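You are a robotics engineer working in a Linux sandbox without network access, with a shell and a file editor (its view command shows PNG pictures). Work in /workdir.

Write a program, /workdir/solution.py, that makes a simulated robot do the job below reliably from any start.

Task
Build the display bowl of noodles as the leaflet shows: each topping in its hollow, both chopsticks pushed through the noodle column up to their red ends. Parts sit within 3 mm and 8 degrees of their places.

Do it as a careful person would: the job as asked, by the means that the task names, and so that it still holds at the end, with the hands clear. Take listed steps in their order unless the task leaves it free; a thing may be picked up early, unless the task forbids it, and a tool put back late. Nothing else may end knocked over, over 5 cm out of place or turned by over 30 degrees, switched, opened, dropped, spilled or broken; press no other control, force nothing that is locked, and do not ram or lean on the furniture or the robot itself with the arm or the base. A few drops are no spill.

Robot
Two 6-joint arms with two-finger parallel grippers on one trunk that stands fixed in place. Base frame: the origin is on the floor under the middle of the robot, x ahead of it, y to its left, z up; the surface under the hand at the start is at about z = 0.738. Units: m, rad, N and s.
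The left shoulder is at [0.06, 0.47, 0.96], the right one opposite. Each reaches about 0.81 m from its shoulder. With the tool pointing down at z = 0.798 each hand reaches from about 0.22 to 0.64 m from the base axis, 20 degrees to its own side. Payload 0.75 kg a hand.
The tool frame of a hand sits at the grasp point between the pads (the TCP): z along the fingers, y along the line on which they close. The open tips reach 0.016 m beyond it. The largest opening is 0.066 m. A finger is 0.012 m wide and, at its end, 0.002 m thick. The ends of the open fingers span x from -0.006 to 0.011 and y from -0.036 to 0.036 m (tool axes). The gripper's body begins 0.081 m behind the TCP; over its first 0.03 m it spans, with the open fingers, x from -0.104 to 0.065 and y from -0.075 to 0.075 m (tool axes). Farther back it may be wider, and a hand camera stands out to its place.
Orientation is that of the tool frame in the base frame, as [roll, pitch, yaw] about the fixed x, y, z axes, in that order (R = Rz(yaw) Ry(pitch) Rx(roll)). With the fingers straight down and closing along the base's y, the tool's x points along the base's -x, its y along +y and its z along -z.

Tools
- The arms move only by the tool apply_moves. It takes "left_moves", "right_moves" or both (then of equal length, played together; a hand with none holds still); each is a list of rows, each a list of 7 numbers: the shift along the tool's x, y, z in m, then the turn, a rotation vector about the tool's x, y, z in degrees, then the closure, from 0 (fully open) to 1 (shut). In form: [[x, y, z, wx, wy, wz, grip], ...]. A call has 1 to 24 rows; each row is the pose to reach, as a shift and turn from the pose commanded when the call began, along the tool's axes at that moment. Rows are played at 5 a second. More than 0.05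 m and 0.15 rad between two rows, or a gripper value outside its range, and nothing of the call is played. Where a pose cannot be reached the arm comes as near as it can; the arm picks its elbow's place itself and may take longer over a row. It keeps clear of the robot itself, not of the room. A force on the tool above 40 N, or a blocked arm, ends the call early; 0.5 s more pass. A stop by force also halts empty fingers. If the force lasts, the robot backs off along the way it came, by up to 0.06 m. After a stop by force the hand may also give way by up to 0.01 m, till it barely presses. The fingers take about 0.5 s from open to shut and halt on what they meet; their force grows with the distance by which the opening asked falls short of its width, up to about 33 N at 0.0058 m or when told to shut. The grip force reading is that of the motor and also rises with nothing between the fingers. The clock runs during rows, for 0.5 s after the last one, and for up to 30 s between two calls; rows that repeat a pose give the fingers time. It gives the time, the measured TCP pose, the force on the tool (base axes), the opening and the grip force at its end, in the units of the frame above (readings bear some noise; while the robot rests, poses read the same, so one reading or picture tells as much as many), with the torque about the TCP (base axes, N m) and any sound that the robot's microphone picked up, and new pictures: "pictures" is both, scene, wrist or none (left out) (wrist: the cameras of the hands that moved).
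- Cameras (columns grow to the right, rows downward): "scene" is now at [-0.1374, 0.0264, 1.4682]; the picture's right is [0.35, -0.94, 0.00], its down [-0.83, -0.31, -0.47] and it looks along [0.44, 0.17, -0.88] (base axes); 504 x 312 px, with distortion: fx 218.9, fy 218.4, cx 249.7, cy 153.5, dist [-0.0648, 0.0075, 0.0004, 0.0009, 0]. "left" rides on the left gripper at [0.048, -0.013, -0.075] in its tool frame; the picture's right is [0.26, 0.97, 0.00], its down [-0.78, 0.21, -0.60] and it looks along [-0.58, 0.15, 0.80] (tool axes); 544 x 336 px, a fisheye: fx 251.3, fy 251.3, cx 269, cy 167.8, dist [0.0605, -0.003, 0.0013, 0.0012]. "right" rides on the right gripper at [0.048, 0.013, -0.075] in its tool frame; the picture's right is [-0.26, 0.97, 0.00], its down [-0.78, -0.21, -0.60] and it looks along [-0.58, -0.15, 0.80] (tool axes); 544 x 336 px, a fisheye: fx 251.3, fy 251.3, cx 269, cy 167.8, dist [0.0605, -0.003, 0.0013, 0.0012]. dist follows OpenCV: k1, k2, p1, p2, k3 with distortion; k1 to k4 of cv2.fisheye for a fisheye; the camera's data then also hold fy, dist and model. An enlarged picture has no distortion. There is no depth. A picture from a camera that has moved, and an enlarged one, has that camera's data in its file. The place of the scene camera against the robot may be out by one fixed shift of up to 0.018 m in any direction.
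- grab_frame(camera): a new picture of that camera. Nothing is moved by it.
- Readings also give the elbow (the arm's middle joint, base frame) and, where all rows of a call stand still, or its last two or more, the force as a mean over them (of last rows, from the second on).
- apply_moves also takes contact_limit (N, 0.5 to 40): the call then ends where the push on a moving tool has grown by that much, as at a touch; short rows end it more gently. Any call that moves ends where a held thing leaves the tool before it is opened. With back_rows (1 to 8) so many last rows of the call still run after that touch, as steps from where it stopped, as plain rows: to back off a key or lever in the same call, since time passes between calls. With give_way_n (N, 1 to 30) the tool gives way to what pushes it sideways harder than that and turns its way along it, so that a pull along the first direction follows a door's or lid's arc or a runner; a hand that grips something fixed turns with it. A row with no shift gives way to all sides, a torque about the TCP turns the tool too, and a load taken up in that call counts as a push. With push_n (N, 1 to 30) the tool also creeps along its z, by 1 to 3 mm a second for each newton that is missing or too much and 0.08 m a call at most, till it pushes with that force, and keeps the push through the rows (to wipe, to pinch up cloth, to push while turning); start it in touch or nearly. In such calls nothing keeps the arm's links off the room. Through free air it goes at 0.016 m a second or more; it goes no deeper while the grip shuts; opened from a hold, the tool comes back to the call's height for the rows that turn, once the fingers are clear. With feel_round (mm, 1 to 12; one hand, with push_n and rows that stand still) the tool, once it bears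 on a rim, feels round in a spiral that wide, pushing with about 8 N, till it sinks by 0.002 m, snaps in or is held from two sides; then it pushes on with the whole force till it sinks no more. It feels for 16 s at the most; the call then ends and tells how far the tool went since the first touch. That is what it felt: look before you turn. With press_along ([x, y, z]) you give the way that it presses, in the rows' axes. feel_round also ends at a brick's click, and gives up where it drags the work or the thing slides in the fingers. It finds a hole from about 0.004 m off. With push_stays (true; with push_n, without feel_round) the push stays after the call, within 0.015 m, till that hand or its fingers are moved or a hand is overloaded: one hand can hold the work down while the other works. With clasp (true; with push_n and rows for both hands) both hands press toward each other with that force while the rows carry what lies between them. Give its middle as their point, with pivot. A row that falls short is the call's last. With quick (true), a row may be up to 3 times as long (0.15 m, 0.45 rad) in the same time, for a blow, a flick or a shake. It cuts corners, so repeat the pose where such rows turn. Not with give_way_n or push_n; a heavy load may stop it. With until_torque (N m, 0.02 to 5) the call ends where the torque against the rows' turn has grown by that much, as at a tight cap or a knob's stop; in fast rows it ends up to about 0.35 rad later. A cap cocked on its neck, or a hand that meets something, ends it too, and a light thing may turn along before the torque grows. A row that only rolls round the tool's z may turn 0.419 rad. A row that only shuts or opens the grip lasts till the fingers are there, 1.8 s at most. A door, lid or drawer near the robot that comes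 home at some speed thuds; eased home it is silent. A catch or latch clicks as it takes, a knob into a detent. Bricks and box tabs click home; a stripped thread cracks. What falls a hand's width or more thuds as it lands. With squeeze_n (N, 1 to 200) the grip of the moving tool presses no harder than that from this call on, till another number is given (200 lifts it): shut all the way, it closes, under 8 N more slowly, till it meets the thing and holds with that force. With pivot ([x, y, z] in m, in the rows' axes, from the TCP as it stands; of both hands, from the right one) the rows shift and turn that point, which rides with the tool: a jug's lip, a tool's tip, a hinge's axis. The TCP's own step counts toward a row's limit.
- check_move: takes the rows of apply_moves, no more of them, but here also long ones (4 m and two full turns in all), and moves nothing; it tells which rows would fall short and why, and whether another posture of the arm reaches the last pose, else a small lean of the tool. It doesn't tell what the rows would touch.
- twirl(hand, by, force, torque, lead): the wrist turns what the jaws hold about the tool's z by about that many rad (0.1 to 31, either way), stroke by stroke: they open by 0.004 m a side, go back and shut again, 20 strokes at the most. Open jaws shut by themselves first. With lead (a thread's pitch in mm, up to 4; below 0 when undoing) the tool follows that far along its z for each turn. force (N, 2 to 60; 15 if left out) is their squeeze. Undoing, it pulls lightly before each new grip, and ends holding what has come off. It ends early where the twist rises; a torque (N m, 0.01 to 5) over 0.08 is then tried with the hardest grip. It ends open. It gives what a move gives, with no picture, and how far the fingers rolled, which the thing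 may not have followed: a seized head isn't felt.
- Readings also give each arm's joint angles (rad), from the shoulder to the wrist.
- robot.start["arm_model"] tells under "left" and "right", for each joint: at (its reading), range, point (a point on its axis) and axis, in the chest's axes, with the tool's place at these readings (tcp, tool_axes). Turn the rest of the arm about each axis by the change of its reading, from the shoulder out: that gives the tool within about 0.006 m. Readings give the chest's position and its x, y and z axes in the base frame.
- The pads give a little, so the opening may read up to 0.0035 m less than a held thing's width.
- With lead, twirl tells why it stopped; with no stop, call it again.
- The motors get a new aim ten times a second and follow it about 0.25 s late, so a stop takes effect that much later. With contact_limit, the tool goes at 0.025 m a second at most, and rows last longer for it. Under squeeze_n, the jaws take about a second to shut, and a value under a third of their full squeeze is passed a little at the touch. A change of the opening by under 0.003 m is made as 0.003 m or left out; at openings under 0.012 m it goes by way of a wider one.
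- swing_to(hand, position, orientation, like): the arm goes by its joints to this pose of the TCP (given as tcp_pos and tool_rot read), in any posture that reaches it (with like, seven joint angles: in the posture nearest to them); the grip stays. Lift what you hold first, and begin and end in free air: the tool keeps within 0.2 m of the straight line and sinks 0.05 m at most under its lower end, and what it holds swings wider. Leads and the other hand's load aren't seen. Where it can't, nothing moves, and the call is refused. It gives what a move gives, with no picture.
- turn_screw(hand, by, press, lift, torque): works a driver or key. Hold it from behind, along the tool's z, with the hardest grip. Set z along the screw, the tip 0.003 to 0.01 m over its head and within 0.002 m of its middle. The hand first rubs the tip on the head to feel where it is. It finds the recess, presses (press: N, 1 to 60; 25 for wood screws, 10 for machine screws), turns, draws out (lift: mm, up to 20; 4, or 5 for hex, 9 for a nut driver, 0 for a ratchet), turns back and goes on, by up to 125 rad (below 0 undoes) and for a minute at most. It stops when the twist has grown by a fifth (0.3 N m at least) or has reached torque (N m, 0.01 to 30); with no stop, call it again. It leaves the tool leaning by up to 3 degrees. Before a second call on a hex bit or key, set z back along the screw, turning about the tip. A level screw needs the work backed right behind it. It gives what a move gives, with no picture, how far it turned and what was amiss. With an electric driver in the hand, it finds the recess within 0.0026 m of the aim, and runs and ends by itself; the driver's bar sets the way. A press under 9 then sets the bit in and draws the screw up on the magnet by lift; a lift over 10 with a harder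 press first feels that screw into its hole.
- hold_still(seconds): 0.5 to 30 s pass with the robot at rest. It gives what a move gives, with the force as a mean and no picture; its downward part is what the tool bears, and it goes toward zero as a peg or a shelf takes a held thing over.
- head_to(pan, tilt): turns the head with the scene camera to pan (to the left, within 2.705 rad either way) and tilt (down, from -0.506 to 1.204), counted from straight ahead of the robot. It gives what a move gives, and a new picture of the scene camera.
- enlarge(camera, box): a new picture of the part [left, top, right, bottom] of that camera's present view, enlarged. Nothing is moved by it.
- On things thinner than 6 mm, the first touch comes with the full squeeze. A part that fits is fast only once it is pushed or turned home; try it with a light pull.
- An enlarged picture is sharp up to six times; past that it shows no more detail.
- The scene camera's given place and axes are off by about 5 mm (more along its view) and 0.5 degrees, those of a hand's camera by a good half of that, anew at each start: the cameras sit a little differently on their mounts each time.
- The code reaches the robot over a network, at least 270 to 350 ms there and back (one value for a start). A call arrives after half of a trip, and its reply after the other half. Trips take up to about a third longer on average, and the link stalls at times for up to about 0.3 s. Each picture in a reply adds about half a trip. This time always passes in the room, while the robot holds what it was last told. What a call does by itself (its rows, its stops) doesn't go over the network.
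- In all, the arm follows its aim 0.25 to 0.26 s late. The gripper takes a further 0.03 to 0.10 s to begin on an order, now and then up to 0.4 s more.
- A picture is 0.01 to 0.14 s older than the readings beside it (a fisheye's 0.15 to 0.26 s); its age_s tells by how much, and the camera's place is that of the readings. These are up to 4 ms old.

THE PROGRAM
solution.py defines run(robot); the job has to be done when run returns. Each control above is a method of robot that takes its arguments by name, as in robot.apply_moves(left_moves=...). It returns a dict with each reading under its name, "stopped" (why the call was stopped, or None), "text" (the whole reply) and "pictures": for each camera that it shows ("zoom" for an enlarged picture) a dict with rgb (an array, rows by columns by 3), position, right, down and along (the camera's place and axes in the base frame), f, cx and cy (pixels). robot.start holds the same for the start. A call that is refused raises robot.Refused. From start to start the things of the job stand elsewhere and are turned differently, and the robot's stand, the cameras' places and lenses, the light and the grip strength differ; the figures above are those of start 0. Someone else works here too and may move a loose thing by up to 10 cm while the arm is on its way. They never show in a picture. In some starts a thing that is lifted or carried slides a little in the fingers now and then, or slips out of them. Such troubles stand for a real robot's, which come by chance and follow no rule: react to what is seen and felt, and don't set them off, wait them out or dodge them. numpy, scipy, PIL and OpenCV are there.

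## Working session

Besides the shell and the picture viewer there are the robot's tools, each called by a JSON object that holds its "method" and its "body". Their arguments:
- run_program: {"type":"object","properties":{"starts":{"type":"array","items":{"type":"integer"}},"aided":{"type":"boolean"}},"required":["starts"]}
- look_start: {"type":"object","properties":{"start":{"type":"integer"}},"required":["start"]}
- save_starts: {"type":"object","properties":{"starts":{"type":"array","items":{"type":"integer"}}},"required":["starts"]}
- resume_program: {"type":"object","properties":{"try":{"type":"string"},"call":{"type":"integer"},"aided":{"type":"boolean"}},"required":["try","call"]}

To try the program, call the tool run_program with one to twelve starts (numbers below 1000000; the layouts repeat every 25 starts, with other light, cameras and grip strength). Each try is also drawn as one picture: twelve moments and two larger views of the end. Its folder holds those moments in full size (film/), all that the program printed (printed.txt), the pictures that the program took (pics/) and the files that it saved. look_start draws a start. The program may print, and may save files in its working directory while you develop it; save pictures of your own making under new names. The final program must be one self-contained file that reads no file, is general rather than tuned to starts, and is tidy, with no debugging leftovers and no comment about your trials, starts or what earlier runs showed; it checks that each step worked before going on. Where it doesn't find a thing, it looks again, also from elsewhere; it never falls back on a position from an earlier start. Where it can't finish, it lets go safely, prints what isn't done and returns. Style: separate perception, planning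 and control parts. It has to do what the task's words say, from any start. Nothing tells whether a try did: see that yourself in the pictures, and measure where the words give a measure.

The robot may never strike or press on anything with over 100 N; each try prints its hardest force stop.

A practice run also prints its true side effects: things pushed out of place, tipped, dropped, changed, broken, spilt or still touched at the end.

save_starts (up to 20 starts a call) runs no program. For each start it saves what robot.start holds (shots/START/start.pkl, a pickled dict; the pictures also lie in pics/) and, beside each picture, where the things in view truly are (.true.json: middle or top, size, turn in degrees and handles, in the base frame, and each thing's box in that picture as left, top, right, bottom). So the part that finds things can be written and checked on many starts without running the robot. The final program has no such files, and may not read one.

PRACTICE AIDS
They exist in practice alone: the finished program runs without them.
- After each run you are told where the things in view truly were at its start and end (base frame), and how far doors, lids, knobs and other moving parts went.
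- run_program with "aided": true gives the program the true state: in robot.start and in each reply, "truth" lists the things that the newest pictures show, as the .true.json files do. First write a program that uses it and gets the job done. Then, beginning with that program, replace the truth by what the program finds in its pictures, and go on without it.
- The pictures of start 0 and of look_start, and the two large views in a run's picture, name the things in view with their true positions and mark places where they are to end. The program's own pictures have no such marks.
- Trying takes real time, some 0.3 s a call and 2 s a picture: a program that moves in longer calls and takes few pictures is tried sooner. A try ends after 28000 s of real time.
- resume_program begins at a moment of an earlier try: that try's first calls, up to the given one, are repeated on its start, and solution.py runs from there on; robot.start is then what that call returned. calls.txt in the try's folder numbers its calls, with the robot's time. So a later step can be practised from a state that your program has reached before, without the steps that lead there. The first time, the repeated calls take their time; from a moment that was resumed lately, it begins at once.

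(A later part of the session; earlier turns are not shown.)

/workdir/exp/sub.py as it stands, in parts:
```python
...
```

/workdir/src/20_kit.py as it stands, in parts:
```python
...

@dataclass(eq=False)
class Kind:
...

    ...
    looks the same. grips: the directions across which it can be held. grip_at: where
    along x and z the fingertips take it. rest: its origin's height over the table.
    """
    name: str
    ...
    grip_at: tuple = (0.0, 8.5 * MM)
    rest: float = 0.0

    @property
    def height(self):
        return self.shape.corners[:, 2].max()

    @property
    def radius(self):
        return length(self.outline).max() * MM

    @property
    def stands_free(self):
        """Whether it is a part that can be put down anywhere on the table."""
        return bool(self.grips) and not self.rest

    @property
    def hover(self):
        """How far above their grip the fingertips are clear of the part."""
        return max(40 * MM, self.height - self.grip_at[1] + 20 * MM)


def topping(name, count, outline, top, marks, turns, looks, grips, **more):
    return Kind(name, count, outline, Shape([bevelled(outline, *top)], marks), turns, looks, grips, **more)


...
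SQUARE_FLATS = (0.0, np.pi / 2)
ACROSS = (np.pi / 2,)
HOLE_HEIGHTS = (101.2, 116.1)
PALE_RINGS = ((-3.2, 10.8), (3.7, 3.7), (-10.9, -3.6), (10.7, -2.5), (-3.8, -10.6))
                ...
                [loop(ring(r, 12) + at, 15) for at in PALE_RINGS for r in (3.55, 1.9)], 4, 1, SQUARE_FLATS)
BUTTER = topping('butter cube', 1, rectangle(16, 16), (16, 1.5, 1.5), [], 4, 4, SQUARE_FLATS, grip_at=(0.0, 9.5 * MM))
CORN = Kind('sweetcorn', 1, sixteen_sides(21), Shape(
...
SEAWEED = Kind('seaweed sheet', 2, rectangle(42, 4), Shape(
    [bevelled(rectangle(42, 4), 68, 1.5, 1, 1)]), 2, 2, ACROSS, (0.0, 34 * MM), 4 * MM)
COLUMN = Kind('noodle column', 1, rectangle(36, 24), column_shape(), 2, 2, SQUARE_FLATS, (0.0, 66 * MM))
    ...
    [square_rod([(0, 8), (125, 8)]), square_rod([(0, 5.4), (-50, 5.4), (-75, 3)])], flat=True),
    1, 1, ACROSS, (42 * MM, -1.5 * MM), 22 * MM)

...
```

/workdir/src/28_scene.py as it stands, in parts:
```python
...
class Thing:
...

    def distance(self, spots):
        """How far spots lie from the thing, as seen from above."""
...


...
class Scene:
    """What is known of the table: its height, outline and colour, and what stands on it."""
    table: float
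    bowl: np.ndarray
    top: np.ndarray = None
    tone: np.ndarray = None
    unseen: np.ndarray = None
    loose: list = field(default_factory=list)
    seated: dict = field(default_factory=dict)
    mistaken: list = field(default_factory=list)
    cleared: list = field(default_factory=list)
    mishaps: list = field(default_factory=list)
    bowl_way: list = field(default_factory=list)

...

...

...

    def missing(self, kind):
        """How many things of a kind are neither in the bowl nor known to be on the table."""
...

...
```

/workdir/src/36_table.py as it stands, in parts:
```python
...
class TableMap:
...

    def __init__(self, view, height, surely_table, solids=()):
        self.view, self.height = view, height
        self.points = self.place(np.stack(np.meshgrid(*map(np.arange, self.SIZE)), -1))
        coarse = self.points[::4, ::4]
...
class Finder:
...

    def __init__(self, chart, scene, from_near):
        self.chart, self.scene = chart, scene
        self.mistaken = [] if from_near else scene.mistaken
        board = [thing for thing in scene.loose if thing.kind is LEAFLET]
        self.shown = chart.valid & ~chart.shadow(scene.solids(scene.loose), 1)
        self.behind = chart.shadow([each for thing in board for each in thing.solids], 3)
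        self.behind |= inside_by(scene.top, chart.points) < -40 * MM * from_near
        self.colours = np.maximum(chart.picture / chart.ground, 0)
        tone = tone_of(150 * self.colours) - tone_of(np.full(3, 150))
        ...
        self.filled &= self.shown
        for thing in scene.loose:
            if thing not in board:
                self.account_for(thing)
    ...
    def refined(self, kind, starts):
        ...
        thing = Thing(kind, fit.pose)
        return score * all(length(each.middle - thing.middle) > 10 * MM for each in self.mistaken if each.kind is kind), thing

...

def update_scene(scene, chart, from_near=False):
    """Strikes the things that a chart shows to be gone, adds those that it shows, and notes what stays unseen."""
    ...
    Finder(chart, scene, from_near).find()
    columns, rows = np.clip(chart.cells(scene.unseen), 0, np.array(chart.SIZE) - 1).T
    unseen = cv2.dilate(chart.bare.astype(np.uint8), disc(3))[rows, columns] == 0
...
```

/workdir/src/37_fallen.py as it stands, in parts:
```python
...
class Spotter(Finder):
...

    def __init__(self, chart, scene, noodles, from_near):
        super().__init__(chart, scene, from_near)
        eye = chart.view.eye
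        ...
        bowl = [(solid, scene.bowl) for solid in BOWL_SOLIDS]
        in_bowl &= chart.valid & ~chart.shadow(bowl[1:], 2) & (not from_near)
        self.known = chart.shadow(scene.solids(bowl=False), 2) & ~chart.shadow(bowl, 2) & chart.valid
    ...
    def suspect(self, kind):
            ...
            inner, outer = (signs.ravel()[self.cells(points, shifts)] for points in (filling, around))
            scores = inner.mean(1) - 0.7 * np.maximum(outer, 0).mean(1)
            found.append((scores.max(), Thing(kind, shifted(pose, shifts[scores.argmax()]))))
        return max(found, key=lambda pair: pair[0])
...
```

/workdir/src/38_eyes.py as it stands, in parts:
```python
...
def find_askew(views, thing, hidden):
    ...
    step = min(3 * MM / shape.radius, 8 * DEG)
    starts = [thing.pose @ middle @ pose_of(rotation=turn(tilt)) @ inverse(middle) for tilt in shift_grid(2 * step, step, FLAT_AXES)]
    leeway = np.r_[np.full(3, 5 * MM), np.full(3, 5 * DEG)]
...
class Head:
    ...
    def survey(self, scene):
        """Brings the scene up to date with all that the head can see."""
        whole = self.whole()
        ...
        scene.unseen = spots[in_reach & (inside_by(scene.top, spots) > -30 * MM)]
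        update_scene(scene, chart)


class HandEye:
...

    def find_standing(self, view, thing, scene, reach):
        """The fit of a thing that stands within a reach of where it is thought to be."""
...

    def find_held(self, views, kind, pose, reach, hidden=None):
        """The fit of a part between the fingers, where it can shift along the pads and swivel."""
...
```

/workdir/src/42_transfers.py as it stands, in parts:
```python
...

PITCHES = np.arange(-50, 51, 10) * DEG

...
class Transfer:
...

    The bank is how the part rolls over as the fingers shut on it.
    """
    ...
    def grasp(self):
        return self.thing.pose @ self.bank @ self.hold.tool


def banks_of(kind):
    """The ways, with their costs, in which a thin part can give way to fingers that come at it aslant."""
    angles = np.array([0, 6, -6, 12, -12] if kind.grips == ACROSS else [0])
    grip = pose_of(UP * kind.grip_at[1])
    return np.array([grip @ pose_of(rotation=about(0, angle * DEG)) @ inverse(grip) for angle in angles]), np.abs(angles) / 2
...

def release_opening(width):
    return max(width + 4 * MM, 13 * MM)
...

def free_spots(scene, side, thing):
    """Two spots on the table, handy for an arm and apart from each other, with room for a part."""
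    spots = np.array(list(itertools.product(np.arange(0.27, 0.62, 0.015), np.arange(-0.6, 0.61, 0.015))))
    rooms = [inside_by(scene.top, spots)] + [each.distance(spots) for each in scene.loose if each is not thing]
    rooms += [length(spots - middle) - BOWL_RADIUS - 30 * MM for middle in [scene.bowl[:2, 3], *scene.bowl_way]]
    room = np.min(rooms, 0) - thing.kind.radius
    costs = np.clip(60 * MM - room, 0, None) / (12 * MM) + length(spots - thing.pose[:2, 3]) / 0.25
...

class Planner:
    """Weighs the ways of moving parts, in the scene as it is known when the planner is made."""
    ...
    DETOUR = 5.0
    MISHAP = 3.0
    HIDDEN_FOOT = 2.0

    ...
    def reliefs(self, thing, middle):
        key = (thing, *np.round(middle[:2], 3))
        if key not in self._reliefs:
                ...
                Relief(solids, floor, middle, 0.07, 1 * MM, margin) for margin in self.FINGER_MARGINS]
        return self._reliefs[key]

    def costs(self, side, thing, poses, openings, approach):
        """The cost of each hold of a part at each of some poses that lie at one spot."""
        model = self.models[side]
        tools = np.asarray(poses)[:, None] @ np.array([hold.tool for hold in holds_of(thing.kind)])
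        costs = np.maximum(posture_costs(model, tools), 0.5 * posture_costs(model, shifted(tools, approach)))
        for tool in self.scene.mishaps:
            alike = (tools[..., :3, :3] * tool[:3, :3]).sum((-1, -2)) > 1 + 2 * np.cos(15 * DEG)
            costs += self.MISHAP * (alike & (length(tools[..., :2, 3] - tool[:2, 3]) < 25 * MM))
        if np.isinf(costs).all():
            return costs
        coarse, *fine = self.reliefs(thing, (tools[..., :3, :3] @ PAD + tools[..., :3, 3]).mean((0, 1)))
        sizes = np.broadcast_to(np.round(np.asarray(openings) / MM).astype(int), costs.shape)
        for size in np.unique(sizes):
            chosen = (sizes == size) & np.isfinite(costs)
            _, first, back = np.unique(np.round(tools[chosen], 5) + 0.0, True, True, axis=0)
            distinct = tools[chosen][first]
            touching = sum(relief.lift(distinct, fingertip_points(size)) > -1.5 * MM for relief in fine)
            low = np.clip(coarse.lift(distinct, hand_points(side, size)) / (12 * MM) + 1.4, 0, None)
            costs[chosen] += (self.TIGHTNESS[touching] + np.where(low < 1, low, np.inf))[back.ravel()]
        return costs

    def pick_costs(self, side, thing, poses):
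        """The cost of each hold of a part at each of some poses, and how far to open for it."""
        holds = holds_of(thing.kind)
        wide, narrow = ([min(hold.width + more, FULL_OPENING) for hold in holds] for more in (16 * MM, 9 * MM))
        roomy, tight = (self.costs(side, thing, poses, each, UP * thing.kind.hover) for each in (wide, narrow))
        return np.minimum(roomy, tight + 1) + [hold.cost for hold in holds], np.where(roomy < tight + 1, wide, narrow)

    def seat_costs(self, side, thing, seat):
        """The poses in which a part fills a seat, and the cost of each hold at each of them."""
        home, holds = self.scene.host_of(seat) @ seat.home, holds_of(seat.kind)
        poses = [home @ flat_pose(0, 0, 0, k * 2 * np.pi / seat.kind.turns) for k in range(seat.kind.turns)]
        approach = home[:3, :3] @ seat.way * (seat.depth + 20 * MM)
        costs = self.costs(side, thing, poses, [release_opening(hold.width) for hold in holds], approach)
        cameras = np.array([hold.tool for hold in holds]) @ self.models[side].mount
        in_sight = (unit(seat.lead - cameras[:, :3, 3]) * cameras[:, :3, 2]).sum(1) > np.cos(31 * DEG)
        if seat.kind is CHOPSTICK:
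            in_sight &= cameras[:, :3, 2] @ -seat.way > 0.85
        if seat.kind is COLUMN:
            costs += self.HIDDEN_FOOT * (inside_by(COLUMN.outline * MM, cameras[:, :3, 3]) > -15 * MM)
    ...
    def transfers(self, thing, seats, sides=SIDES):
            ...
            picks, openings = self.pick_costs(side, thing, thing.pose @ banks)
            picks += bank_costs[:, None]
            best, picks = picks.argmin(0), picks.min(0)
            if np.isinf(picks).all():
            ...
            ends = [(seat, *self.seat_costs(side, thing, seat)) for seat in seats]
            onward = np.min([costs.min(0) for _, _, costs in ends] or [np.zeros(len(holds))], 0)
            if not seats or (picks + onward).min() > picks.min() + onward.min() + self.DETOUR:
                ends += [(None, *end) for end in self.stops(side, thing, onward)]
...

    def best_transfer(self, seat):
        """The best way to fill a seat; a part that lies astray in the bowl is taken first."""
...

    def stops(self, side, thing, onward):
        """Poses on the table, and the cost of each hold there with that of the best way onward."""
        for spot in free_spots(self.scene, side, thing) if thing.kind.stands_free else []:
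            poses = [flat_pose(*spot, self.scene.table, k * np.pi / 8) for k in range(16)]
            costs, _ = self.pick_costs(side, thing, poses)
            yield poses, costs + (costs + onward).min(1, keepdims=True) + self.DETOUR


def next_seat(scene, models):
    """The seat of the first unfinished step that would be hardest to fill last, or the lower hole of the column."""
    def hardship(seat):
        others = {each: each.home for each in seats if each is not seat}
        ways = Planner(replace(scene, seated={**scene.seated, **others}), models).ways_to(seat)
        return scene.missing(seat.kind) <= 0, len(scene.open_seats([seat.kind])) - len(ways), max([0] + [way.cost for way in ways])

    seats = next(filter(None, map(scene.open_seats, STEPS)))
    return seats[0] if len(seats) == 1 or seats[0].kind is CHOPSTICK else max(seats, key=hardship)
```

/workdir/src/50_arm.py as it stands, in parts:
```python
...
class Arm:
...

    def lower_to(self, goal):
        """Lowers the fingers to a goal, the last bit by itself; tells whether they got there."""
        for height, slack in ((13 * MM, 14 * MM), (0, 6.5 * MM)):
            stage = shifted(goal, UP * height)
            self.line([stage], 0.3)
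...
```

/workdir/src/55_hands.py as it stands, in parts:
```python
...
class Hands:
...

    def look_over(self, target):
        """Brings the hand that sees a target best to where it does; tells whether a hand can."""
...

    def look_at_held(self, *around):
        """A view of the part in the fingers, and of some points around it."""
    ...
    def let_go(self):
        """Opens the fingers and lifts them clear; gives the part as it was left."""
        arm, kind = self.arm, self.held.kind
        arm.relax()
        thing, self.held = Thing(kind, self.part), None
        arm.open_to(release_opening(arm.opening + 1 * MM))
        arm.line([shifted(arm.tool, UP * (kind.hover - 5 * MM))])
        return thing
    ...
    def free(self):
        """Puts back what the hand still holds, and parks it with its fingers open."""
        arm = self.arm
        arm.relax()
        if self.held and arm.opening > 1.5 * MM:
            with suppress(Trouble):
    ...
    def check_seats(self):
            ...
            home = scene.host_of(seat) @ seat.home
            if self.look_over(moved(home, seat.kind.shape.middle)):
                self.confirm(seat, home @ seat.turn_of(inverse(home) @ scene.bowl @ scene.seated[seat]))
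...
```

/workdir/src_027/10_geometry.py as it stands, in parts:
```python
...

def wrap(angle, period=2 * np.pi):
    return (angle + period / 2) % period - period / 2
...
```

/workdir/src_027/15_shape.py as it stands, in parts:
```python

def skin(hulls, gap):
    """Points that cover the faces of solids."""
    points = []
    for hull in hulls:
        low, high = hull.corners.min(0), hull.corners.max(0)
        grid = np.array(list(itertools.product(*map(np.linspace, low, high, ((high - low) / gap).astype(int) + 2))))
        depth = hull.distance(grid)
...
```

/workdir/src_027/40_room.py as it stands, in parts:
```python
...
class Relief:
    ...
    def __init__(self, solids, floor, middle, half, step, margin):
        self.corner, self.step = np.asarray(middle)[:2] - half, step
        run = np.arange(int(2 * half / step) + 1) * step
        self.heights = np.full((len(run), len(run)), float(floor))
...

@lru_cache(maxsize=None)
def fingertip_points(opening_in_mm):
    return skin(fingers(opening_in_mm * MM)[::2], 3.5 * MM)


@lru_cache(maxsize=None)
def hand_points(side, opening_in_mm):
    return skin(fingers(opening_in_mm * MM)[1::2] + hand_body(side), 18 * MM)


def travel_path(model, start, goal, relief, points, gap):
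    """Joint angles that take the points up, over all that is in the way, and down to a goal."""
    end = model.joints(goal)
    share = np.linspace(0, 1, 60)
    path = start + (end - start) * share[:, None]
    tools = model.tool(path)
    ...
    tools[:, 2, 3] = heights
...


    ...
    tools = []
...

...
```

```bash
cd /workdir
python3 - <<'E'
exec(open('exp/sub.py').read())
# ---- geometry
sub('10','def wrap(','''def lean_of(pose):
    """The rotation vector that would set the steepest axis of a pose upright."""
    axis = pose[:3, np.abs(pose[2, :3]).argmax()]
    return unit(np.cross(axis * np.sign(axis[2]), UP)) * np.arccos(min(abs(axis[2]), 1))


def wrap(''')
sub('10','\n\n\n\n\ndef skin','\n\n\ndef skin')
# ---- kit
sub('20','''    along x and z the fingertips take it. rest: its origin's height over the table.
''','''    along x and z the fingertips take it. rest: its origin's height in its holder.
    rolls: in how many equal turns about x it is the same.
''')
sub('20','    rest: float = 0.0\n','    rest: float = 0.0\n    rolls: int = 1\n')
cut('20','''    @property
    def stands_free''','def topping(','''    @property
    def stands_free(self):
        """Whether it is a part that needs no holder."""
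        return bool(self.grips) and not self.rest


''')
sub('20',"SQUARE_FLATS, grip_at=(0.0, 9.5 * MM))","SQUARE_FLATS, grip_at=(0.0, 9.5 * MM), rolls=2)")
sub('20',"2, 2, ACROSS, (0.0, 34 * MM), 4 * MM)","2, 2, SQUARE_FLATS, (0.0, 34 * MM), 4 * MM, 2)")
sub('20',"1, 1, ACROSS, (42 * MM, -1.5 * MM), 22 * MM)","1, 1, (np.pi / 2,), (42 * MM, -1.5 * MM), 22 * MM, 4)")
sub('20',"ACROSS = (np.pi / 2,)\n","")
# ---- scene
sub('28','''    def distance(self, spots):''','''    @property
    def hover(self):
        """How far above their hold the fingertips are clear of the thing."""
        return max(40 * MM, np.ptp(self.corners[:, 2]) / 2 + 20 * MM)

    @property
    def leans(self):
        return length(lean_of(self.pose)) > 4 * DEG

    @property
    def level(self):
        """The table's axes at the thing's middle, in the thing's frame."""
        return inverse(self.pose) @ pose_of(self.middle)

    def turned(self, vector):
        """The thing's pose after a turn about its middle."""
        return pose_of(self.middle, turn(vector)) @ inverse(self.level)

    def distance(self, spots):''')
sub('28','''    """What is known of the table: its height, outline and colour, and what stands on it."""''','''    """What is known of the table: its height, outline and colour, and what stands on it.

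    unseen: spots that no picture has shown. doubtful: things that are still to be looked
    at from near. cleared: things that were suspected but not there. mishaps: the tool's
    poses at troubles. cramped: parts that no hand could take.
    """''')
sub('28',"    mistaken: list","    doubtful: list")
sub('28',"    bowl_way: list","    cramped: list = field(default_factory=list)\n    bowl_way: list")
sub('28','''    def missing(self, kind):''','''    def remoteness(self, spots):
        """From 0 to 1, how far spots lie from the last troubles."""
        distances = [length(spots[..., :2] - tool[:2, 3]) for tool in self.mishaps[-3:]] or [0 * spots[..., 0]]
        return np.clip(np.min(distances, 0) / 0.2 - 0.5, 0, 1)

    def missing(self, kind):''')
# ---- table
sub('36',"def __init__(self, view, height, surely_table, solids=()):\n        self.view, self.height = view, height\n","def __init__(self, view, height, surely_table, solids=()):\n        self.view, self.height, self.from_near = view, height, view.eye[2] < height + 0.55\n")
sub('36',"    def __init__(self, chart, scene, from_near):","    def __init__(self, chart, scene):")
sub('36',"        self.mistaken = [] if from_near else scene.mistaken\n","")
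sub('36',"* from_near\n","* chart.from_near\n")
sub('36',"for each in self.mistaken if","for each in self.scene.cleared if")
cut('36',"def update_scene(","    columns, rows",'''def update_scene(scene, chart):
    """Strikes the things that a chart shows to be gone, adds those that it shows, and notes what stays unseen."""
    kept = [thing for thing in scene.loose if thing.kind is LEAFLET or not chart.shows_gone(thing)]
    scene.loose = kept[:]
    Finder(chart, scene).find()
    scene.doubtful += [thing for thing in scene.loose[len(kept):] if scene.mishaps and thing.kind in KINDS]
''')
sub('37',"scene, noodles, from_near):\n        super().__init__(chart, scene, from_near)","scene, noodles):\n        super().__init__(chart, scene)")
sub('37',"(not from_near)","(not chart.from_near)")
sub('37',"            scores = inner.mean(1) - 0.7 * np.maximum(outer, 0).mean(1)\n","            scores = inner.mean(1) - 0.7 * np.maximum(outer, 0).mean(1) - 0.25 * self.scene.remoteness(shifts)\n")
# ---- eyes
sub('38','''        """Brings the scene up to date with all that the head can see."""''','''        """Brings the scene up to date with all that the head can see; gives the chart of it."""''')
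sub('38',"        update_scene(scene, chart)\n","        update_scene(scene, chart)\n        return chart\n")
cut('38',"    def find_standing(","    def find_held",'''    def find_lying(self, view, thing, scene, reach):
        """The fit of a thing that lies within a reach of where it is thought to be."""
        kind, shape = thing.kind, thing.kind.shape
        hidden, rocking = scene.screen(thing, reach), (3 if thing.leans else 0.7) * DEG
        leeway = np.r_[reach, reach, 4 * MM, rocking, rocking, 15 * DEG]
        step = 2.5 * MM / length((thing.corners - thing.middle)[:, :2]).max()
        starts = [shifted(thing.turned(UP * k * step), unit(thing.middle - view.eye) * deeper * MM)
                  for k in (-1, 0, 1) for deeper in (-6, 0, 6)]
        across = across_sight(view, thing.middle)
        fit = search_edges([view], shape, starts, shift_grid(reach, 1 * MM, across), 0.8 * MM, leeway, hidden, pivot=thing.level)
        if kind in TOPPINGS and tilt_of(thing.pose) < 30 * DEG:
            yaws = np.arange(0, 2 * np.pi / kind.looks, 1.2 * MM / kind.radius)
            turned = search_edges([view], shape, [fit.pose @ flat_pose(0, 0, 0, yaw) for yaw in yaws],
                                  shift_grid(1.5 * MM, 0.5 * MM, across), 0.4 * MM, leeway, hidden)
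            fit = max(fit, turned, key=lambda each: each.support)
        return fit

''')
sub('38','''    starts = [thing.pose @ middle @ pose_of(rotation=turn(tilt)) @ inverse(middle) for tilt in shift_grid(2 * step, step, FLAT_AXES)]''','''    starts = [turned_in_place(thing.kind, thing.pose, tilt) for tilt in shift_grid(2 * step, step, FLAT_AXES)]''')
# ---- room
sub('40',"        self.corner, self.step = np.asarray(middle)[:2] - half, step\n","        self.solids, self.corner, self.step = solids, np.asarray(middle)[:2] - half, step\n")
cut('40',"    sights = target + np.linspace","    order = np.argsort(costs)",'''    eyes = (tools @ model.mount)[:, :3, 3]
    for point in target + at_height(ring(10 * MM, 4), 5 * MM):
        costs += 2 * np.any([solid.hides(*(moved(inverse(pose), each) for each in (point, eyes))) for solid, pose in relief.solids], 0)
''')
open('src/40_room.py','a').write('''

def viewpoints_around(models, relief, target, count):
    """The hand that sees a target best, and its tool poses for views from different sides."""
    ranked = {side: viewpoints(model, relief, target, 60 * MM) for side, model in models.items()}
    side = min(ranked, key=lambda each: ranked[each][1].min(initial=np.inf))
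    tools, costs = ranked[side]
    ways = unit((tools @ models[side].mount)[:, :3, 3] - target)
    chosen = [0] if len(tools) else []
    while 0 < len(chosen) < min(count, len(tools)):
        chosen.append(np.argmin(costs - 6 * np.minimum(length(ways[:, None] - ways[chosen]).min(1), 1)))
    return side, tools[chosen]
''')
# ---- planner
cut('42',"PITCHES =","@dataclass","STEEPEST = np.cos(56 * DEG)\n\n\n")
sub('42',"    The bank is how the part rolls over as the fingers shut on it.","    The bank is how the part is rolled over by the time that the fingers have shut on it.")
cut('42',"def banks_of","def release_opening",'''@lru_cache(maxsize=None)
def holds_of(kind):
    holds = []
    for direction, half_turn, pitch in itertools.product(kind.grips, (0, np.pi), np.arange(-180, 180, 10) * DEG):
        across, by_its_ends = heading(direction), kind in (EGG, BAMBOO, SEAWEED) and direction == 0
        point = np.array([kind.grip_at[0], 0, kind.grip_at[1]])
        if kind in TOPPINGS:
            point[2] = point[2] + 4 * MM * abs(np.sin(pitch)) if np.cos(pitch) > STEEPEST else kind.height / 2
        elif by_its_ends:
            point[2] += 10 * MM
        spans = kind.outline @ across[:2] * MM
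        point += across * ((spans.min() + spans.max()) / 2 - point @ across)
        rotation = about(2, direction + half_turn - np.pi / 2) @ about(1, np.pi + pitch)
        cost = by_its_ends * (8.0 if kind is SEAWEED else 1.5)
        holds.append(Hold(pose_of(point, rotation) @ pose_of(-PAD), np.ptp(spans), cost))
    return holds


def banks_of(kind):
    """The rolls that leave a part as it is, or in which a thin part gives way to slanting fingers; and each hold's cost at them."""
    grip, thin = pose_of(UP * kind.grip_at[1]), np.array([hold.width < 10 * MM for hold in holds_of(kind)])
    angles = (0, 6, -6, 12, -12) if thin.any() else (0,)
    banks = [turned_in_place(kind, np.eye(4), heading(0) * 2 * np.pi * k / kind.rolls)
             @ grip @ pose_of(rotation=about(0, angle * DEG)) @ inverse(grip) for k in range(kind.rolls) for angle in angles]
    return np.array(banks), np.array([np.where(thin | (angle == 0), abs(angle) / 2, np.inf) for angle in angles * kind.rolls])


def faces_of(kind, on_its_side):
    """The poses in which a part can be put down: upright if it stands by itself and, if wanted, on its side."""
    axes = () if kind is CHOPSTICK or not on_its_side else kind.grips[:1] if kind in (EGG, BAMBOO, SEAWEED) else kind.grips
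    tilts = [np.zeros(3)] * (kind is not SEAWEED) + [heading(axis) * way * np.pi / 2 for axis in axes for way in (1, -1)]
    return [lying(kind, tilt) for tilt in tilts]


def way_out(tool):
    """The steepest way in which open fingers slide off a part without brushing it."""
    return unit(UP - tool[:3, 1] * tool[2, 1])


''')
cut('42',"def free_spots","    spots = np.array",'''def free_spots(scene, side, thing, count):
    """Spots on the table, handy for an arm and apart from each other, with room for a part."""
''')
cut('42',"    room = np.min(rooms, 0)","class Planner",'''    room = np.min(rooms, 0) - max(thing.kind.radius * thing.kind.stands_free, 25 * MM * (not thing.kind.stands_free))
    costs = np.clip(60 * MM - room, 0, None) / (12 * MM) + length(spots - thing.middle[:2]) / 0.25
    costs += ((length(spots - SHOULDER[side][:2]) - 0.39) / 0.08) ** 2 + np.where(room < 22 * MM, np.inf, 0)
    chosen = []
    while len(chosen) < count and np.isfinite(costs).any():
        chosen.append(spots[costs.argmin()])
        costs[length(spots - chosen[-1]) < 0.1] = np.inf
    return chosen


''')
cut('42',"    def costs(self, side","    def seat_costs",'''    def costs(self, side, thing, poses, openings, approach):
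        """The cost of each hold of a part at each of some poses that lie at one spot."""
        tools = np.asarray(poses)[:, None] @ np.array([hold.tool for hold in holds_of(thing.kind)])
        costs = np.full(tools.shape[:2], np.inf)
        sizes = np.round(np.asarray(openings) / MM).astype(int) * (tools[..., 2, 2] < -STEEPEST)
        for size in np.unique(sizes[sizes > 0]):
            chosen = tools[sizes == size]
            _, first, back = np.unique(np.round(chosen, 5) + 0.0, True, True, axis=0)
            costs[sizes == size] = self.tool_costs(side, thing, chosen[first], size, approach)[back.ravel()]
        return costs

    def tool_costs(self, side, thing, tools, opening_in_mm, approach):
        """How awkward and how tight tool poses at a part are."""
        model = self.models[side]
        costs = np.maximum(posture_costs(model, tools), 0.5 * posture_costs(model, shifted(tools, approach)))
        costs += self.SLANT * tools[:, 2, 1] ** 2
        for tool in self.scene.mishaps:
            alike = (tools[:, :3, :3] * tool[:3, :3]).sum((1, 2)) > 1 + 2 * np.cos(15 * DEG)
            costs += self.MISHAP * (alike & (length(tools[:, :2, 3] - tool[:2, 3]) < 25 * MM))
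        tools = tools[np.isfinite(costs)]
        if len(tools):
            coarse, *fine = self.reliefs(thing, (tools[:, :3, :3] @ PAD + tools[:, :3, 3]).mean(0))
            touching = sum(relief.lift(tools, fingertip_points(opening_in_mm)) > -1.5 * MM for relief in fine)
            low = np.clip(coarse.lift(tools, hand_points(side, opening_in_mm)) / (12 * MM) + 1.4, 0, None)
            costs[np.isfinite(costs)] += self.TIGHTNESS[touching] + np.where(low < 1, low, np.inf)
        return costs

    def pick_costs(self, side, thing, poses):
        """The cost of each hold of a part at each of some poses, and how far to open for it.

        A part that lies low is taken a little higher, with the fingertips on the floor.
        """
        holds, lies = holds_of(thing.kind), Thing(thing.kind, poses[0])
        poses = shifted(np.asarray(poses), UP * np.clip(8 * MM - np.ptp(lies.corners[:, 2]) / 2, 0, 4.5 * MM))
        wide, narrow = ([min(hold.width + more, FULL_OPENING) for hold in holds] for more in (16 * MM, 9 * MM))
        roomy, tight = (self.costs(side, thing, poses, each, UP * lies.hover) for each in (wide, narrow))
        return np.minimum(roomy, tight + 1) + [hold.cost for hold in holds], np.where(roomy < tight + 1, wide, narrow)

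''')
cut('42',"        key = (thing,","        return self._reliefs",'''        middle = np.round(middle[:2] / (20 * MM)) * 20 * MM
        key = (thing, *middle)
        if key not in self._reliefs:
            solids, floor = self.scene.solids([thing]), self.scene.table
            self._reliefs[key] = [Relief(solids, floor, middle, 0.28, 4 * MM, 9 * MM)] + [
                Relief(solids, floor, middle, 0.09, 1 * MM, margin) for margin in self.FINGER_MARGINS]
''')
sub('42',"    MISHAP = 3.0\n","    SLANT = 12.0\n    MISHAP = 3.0\n")
sub('42',"            picks += bank_costs[:, None]\n","            picks += bank_costs\n")
sub('42',"            onward = np.min([costs.min(0) for _, _, costs in ends] or [np.zeros(len(holds))], 0)\n","            upright = [0 if hold.tool[2, 2] < -STEEPEST else np.inf for hold in holds]\n            onward = np.min([costs.min(0) for _, _, costs in ends] or [upright], 0)\n")
cut('42',"    def best_transfer","def next_seat",'''    def stops(self, side, thing, onward):
        """Poses on the table, and the cost of each hold there with that of the best way onward."""
        kind, scene, stops = thing.kind, self.scene, []
        fallen = (abs(thing.pose[2, 2]) if kind.rolls > 1 else thing.pose[2, 2]) < 0.9
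        for spot, face in itertools.product(free_spots(scene, side, thing, 4 if fallen else 2), faces_of(kind, fallen)):
            poses = np.array([flat_pose(*spot, scene.table, k * np.pi / 8) @ face for k in range(16)])
            fits = self.reliefs(thing, spot)[0].lift(poses, kind.shape.skin) < 1 * MM
            if fits.any():
                stops.append((poses[fits], self.pick_costs(side, thing, poses[fits])[0]))
        for _ in range(3):
            ends = [(poses, costs + (costs + onward).min(1, keepdims=True) + self.DETOUR) for poses, costs in stops]
            onward = np.min([onward] + [costs.min(0) for _, costs in ends], 0)
        return ends


''')
sub('44',"        thing.distance(spots) - BOWL_RADIUS - 25 * MM for thing in scene.loose if not thing.kind.stands_free], 0)","        thing.distance(spots) - BOWL_RADIUS - (70 if thing in scene.cramped else 25) * MM for thing in scene.loose\n        if (thing in scene.cramped or not thing.kind.stands_free) and thing not in scene.strays()], 0)")
sub('44',"clear of the holders.","clear of what cannot be moved.")
sub('44',"    for thing in scene.loose:\n        height","    for thing in set(scene.loose) - set(scene.strays()):\n        height")
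sub('50',"    def lower_to(self, goal):","    def lower_to(self, goal, way=UP):")
sub('50',"stage = shifted(goal, UP * height)","stage = shifted(goal, way * height)")
# ---- hands
cut('55',"    def look_over(","    def look_at_held",'''    def tour(self, target, count=1):
        """Brings the hand that sees a target best to so many viewpoints, one by one."""
        side, tools = viewpoints_around(self.models, table_relief(self.scene, 25 * MM), target, count)
        for tool in tools:
            self.use(side)
            self.arm.open_to(FULL_OPENING)
            self.travel(tool, 30 * MM)
            yield self.eye

    def inspect(self, target):
        """Looks from near what lies on the table around a target; gives the charts of it."""
        scene, charts = self.scene, []
        for eye in self.tour(target):
            with suppress(Trouble):
                charts.append(TableMap(eye.look(target + at_height(ring(0.13), 0)), scene.table, scene.top, scene.solids()))
                update_scene(scene, charts[-1])
        return charts

    def examine(self, suspect):
        """Looks from three sides whether a part is where it is suspected, and how it lies."""
        scene, reach = self.scene, suspect.kind.shape.radius + 30 * MM
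        scene.loose = [thing for thing in scene.loose if thing is not suspect] + [suspect]
        around = np.vstack([suspect.corners, suspect.middle + box_corners(*np.outer((-1, 1), (reach, reach, 10 * MM)))])
        views = [eye.look(around) for eye in self.tour(suspect.middle, 3)]
        fit = find_fallen(views, suspect, scene) if views else Fit(suspect.pose, 0.0)
        if fit.support > 0.55:
            suspect.pose = fit.pose
        else:
            scene.loose.remove(suspect)
            scene.cleared.append(suspect)

    def approach(self, transfer):
        """Brings a hand over a part and finds exactly how the part lies."""
        self.use(transfer.side)
        thing = transfer.thing
        self.arm.open_to(transfer.opening)
        self.travel(shifted(transfer.grasp, transfer.way * thing.hover))
        view = self.eye.look(bounds(thing.kind.shape, thing.pose, 14 * MM))
        fit = self.eye.find_lying(view, thing, self.scene, 16 * MM)
        if fit.support < 0.5:
            self.scene.loose.remove(thing)
            raise Trouble(f'the {thing.kind.name} is not where it was')
        seen = self.sight(view, fit.pose @ thing.level, thing.pose @ thing.level, PART_ERROR)
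        thing.pose = shifted(seen, UP * (thing.middle[2] - seen[2, 3]) / 2) @ inverse(thing.level)
        if not thing.leans:
            thing.pose = thing.turned(lean_of(thing.pose))

    def pick(self, transfer):
        """Takes hold of the part that the hand is over."""
        arm, scene, thing, grasp = self.arm, self.scene, transfer.thing, transfer.grasp
        above = shifted(grasp, transfer.way * (thing.hover - 12 * MM))
        arm.open_to(transfer.opening)
        if length(turn_vector(grasp @ inverse(arm.tool))) > 15 * DEG:
            self.travel(above)
        arm.settle(above, PAD, 2 * MM, 15 * MM)
        floor = Relief(scene.solids([thing]), scene.table, grasp[:3, 3], 0.07, 1 * MM, 0)
        lift = np.clip(floor.lift(grasp, fingertip_points(round(transfer.opening / MM))), 0, 4 * MM)
        if not arm.lower_to(shifted(grasp, UP * lift), transfer.way):
            raise Trouble(f'the fingers met something at the {thing.kind.name}')
        short = (inverse(grasp) @ arm.tool)[:3, 3] * [1, 0, 1]
        arm.shut()
        if abs(arm.opening - transfer.hold.width + 1 * MM) > min(3 * MM, transfer.hold.width / 2):
            raise Trouble(f'the fingers did not get the {thing.kind.name}')
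        scene.loose.remove(thing)
        self.held, self.origin = Thing(thing.kind, inverse(transfer.hold.tool @ pose_of(short))), thing.pose @ transfer.bank

''')
sub('42','''        return self.thing.pose @ self.bank @ self.hold.tool
''','''        return self.thing.pose @ self.bank @ self.hold.tool

    @property
    def way(self):
        """The way along which the fingers come down on the part."""
        return way_out(self.grasp) if self.thing.leans or self.hold.width > 10 * MM else UP
''')
sub('55',"        arm, kind = self.arm, self.held.kind\n        arm.relax()\n        thing, self.held = Thing(kind, self.part), None","        arm = self.arm\n        arm.relax()\n        thing, self.held = Thing(self.held.kind, self.part), None")
sub('55',"UP * (kind.hover - 5 * MM)","way_out(arm.tool) * (thing.hover - 5 * MM)")
sub('55',"            if self.look_over(moved(home, seat.kind.shape.middle)):","            for _ in self.tour(moved(home, seat.kind.shape.middle)):")
E
cat /tmp/d4.txt
```

```text
Traceback (most recent call last):
  File "<stdin>", line 10, in <module>
  File "<string>", line 3, in sub
AssertionError: ('/workdir/src/10_geometry.py', '\n\n\n\n\ndef skin')
```

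```bash
cd /workdir && ls -t /tmp/bash_jobs.1000 | head -3; for d in $(ls -t /tmp/bash_jobs.1000 | head -3); do ls -la /tmp/bash_jobs.1000/$d; done; grep -rl "def viewpoints_around" /tmp 2>/dev/null | head
```

```text
dba553dddb81
16254e1ca726
73769c28325e
total 20
drwx------ 2 agent agent 4096 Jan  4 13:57 .
drwx------ 5 agent agent 4096 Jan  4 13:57 ..
-rw-r--r-- 1 agent agent    5 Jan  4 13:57 pid
-rw-r--r-- 1 agent agent    0 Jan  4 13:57 stderr
-rw-r--r-- 1 agent agent   39 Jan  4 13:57 stdout
-rw-r--r-- 1 agent agent  312 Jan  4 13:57 waiter
total 20
drwx------ 2 agent agent 4096 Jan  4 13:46 .
drwx------ 5 agent agent 4096 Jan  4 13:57 ..
-rw-r--r-- 1 agent agent    5 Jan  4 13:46 pid
-rw-r--r-- 1 agent agent    0 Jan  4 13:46 stderr
-rw-r--r-- 1 agent agent   61 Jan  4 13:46 stdout
-rw-r--r-- 1 agent agent  312 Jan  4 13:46 waiter
total 24
drwx------ 2 agent agent 4096 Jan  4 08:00 .
drwx------ 5 agent agent 4096 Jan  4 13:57 ..
-rw-r--r-- 1 agent agent    5 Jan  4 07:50 pid
-rw-r--r-- 1 agent agent    4 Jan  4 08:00 rc
-rw-r--r-- 1 agent agent 1147 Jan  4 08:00 stderr
-rw-r--r-- 1 agent agent    0 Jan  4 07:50 stdout
-rw-r--r-- 1 agent agent  311 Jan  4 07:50 waiter
```

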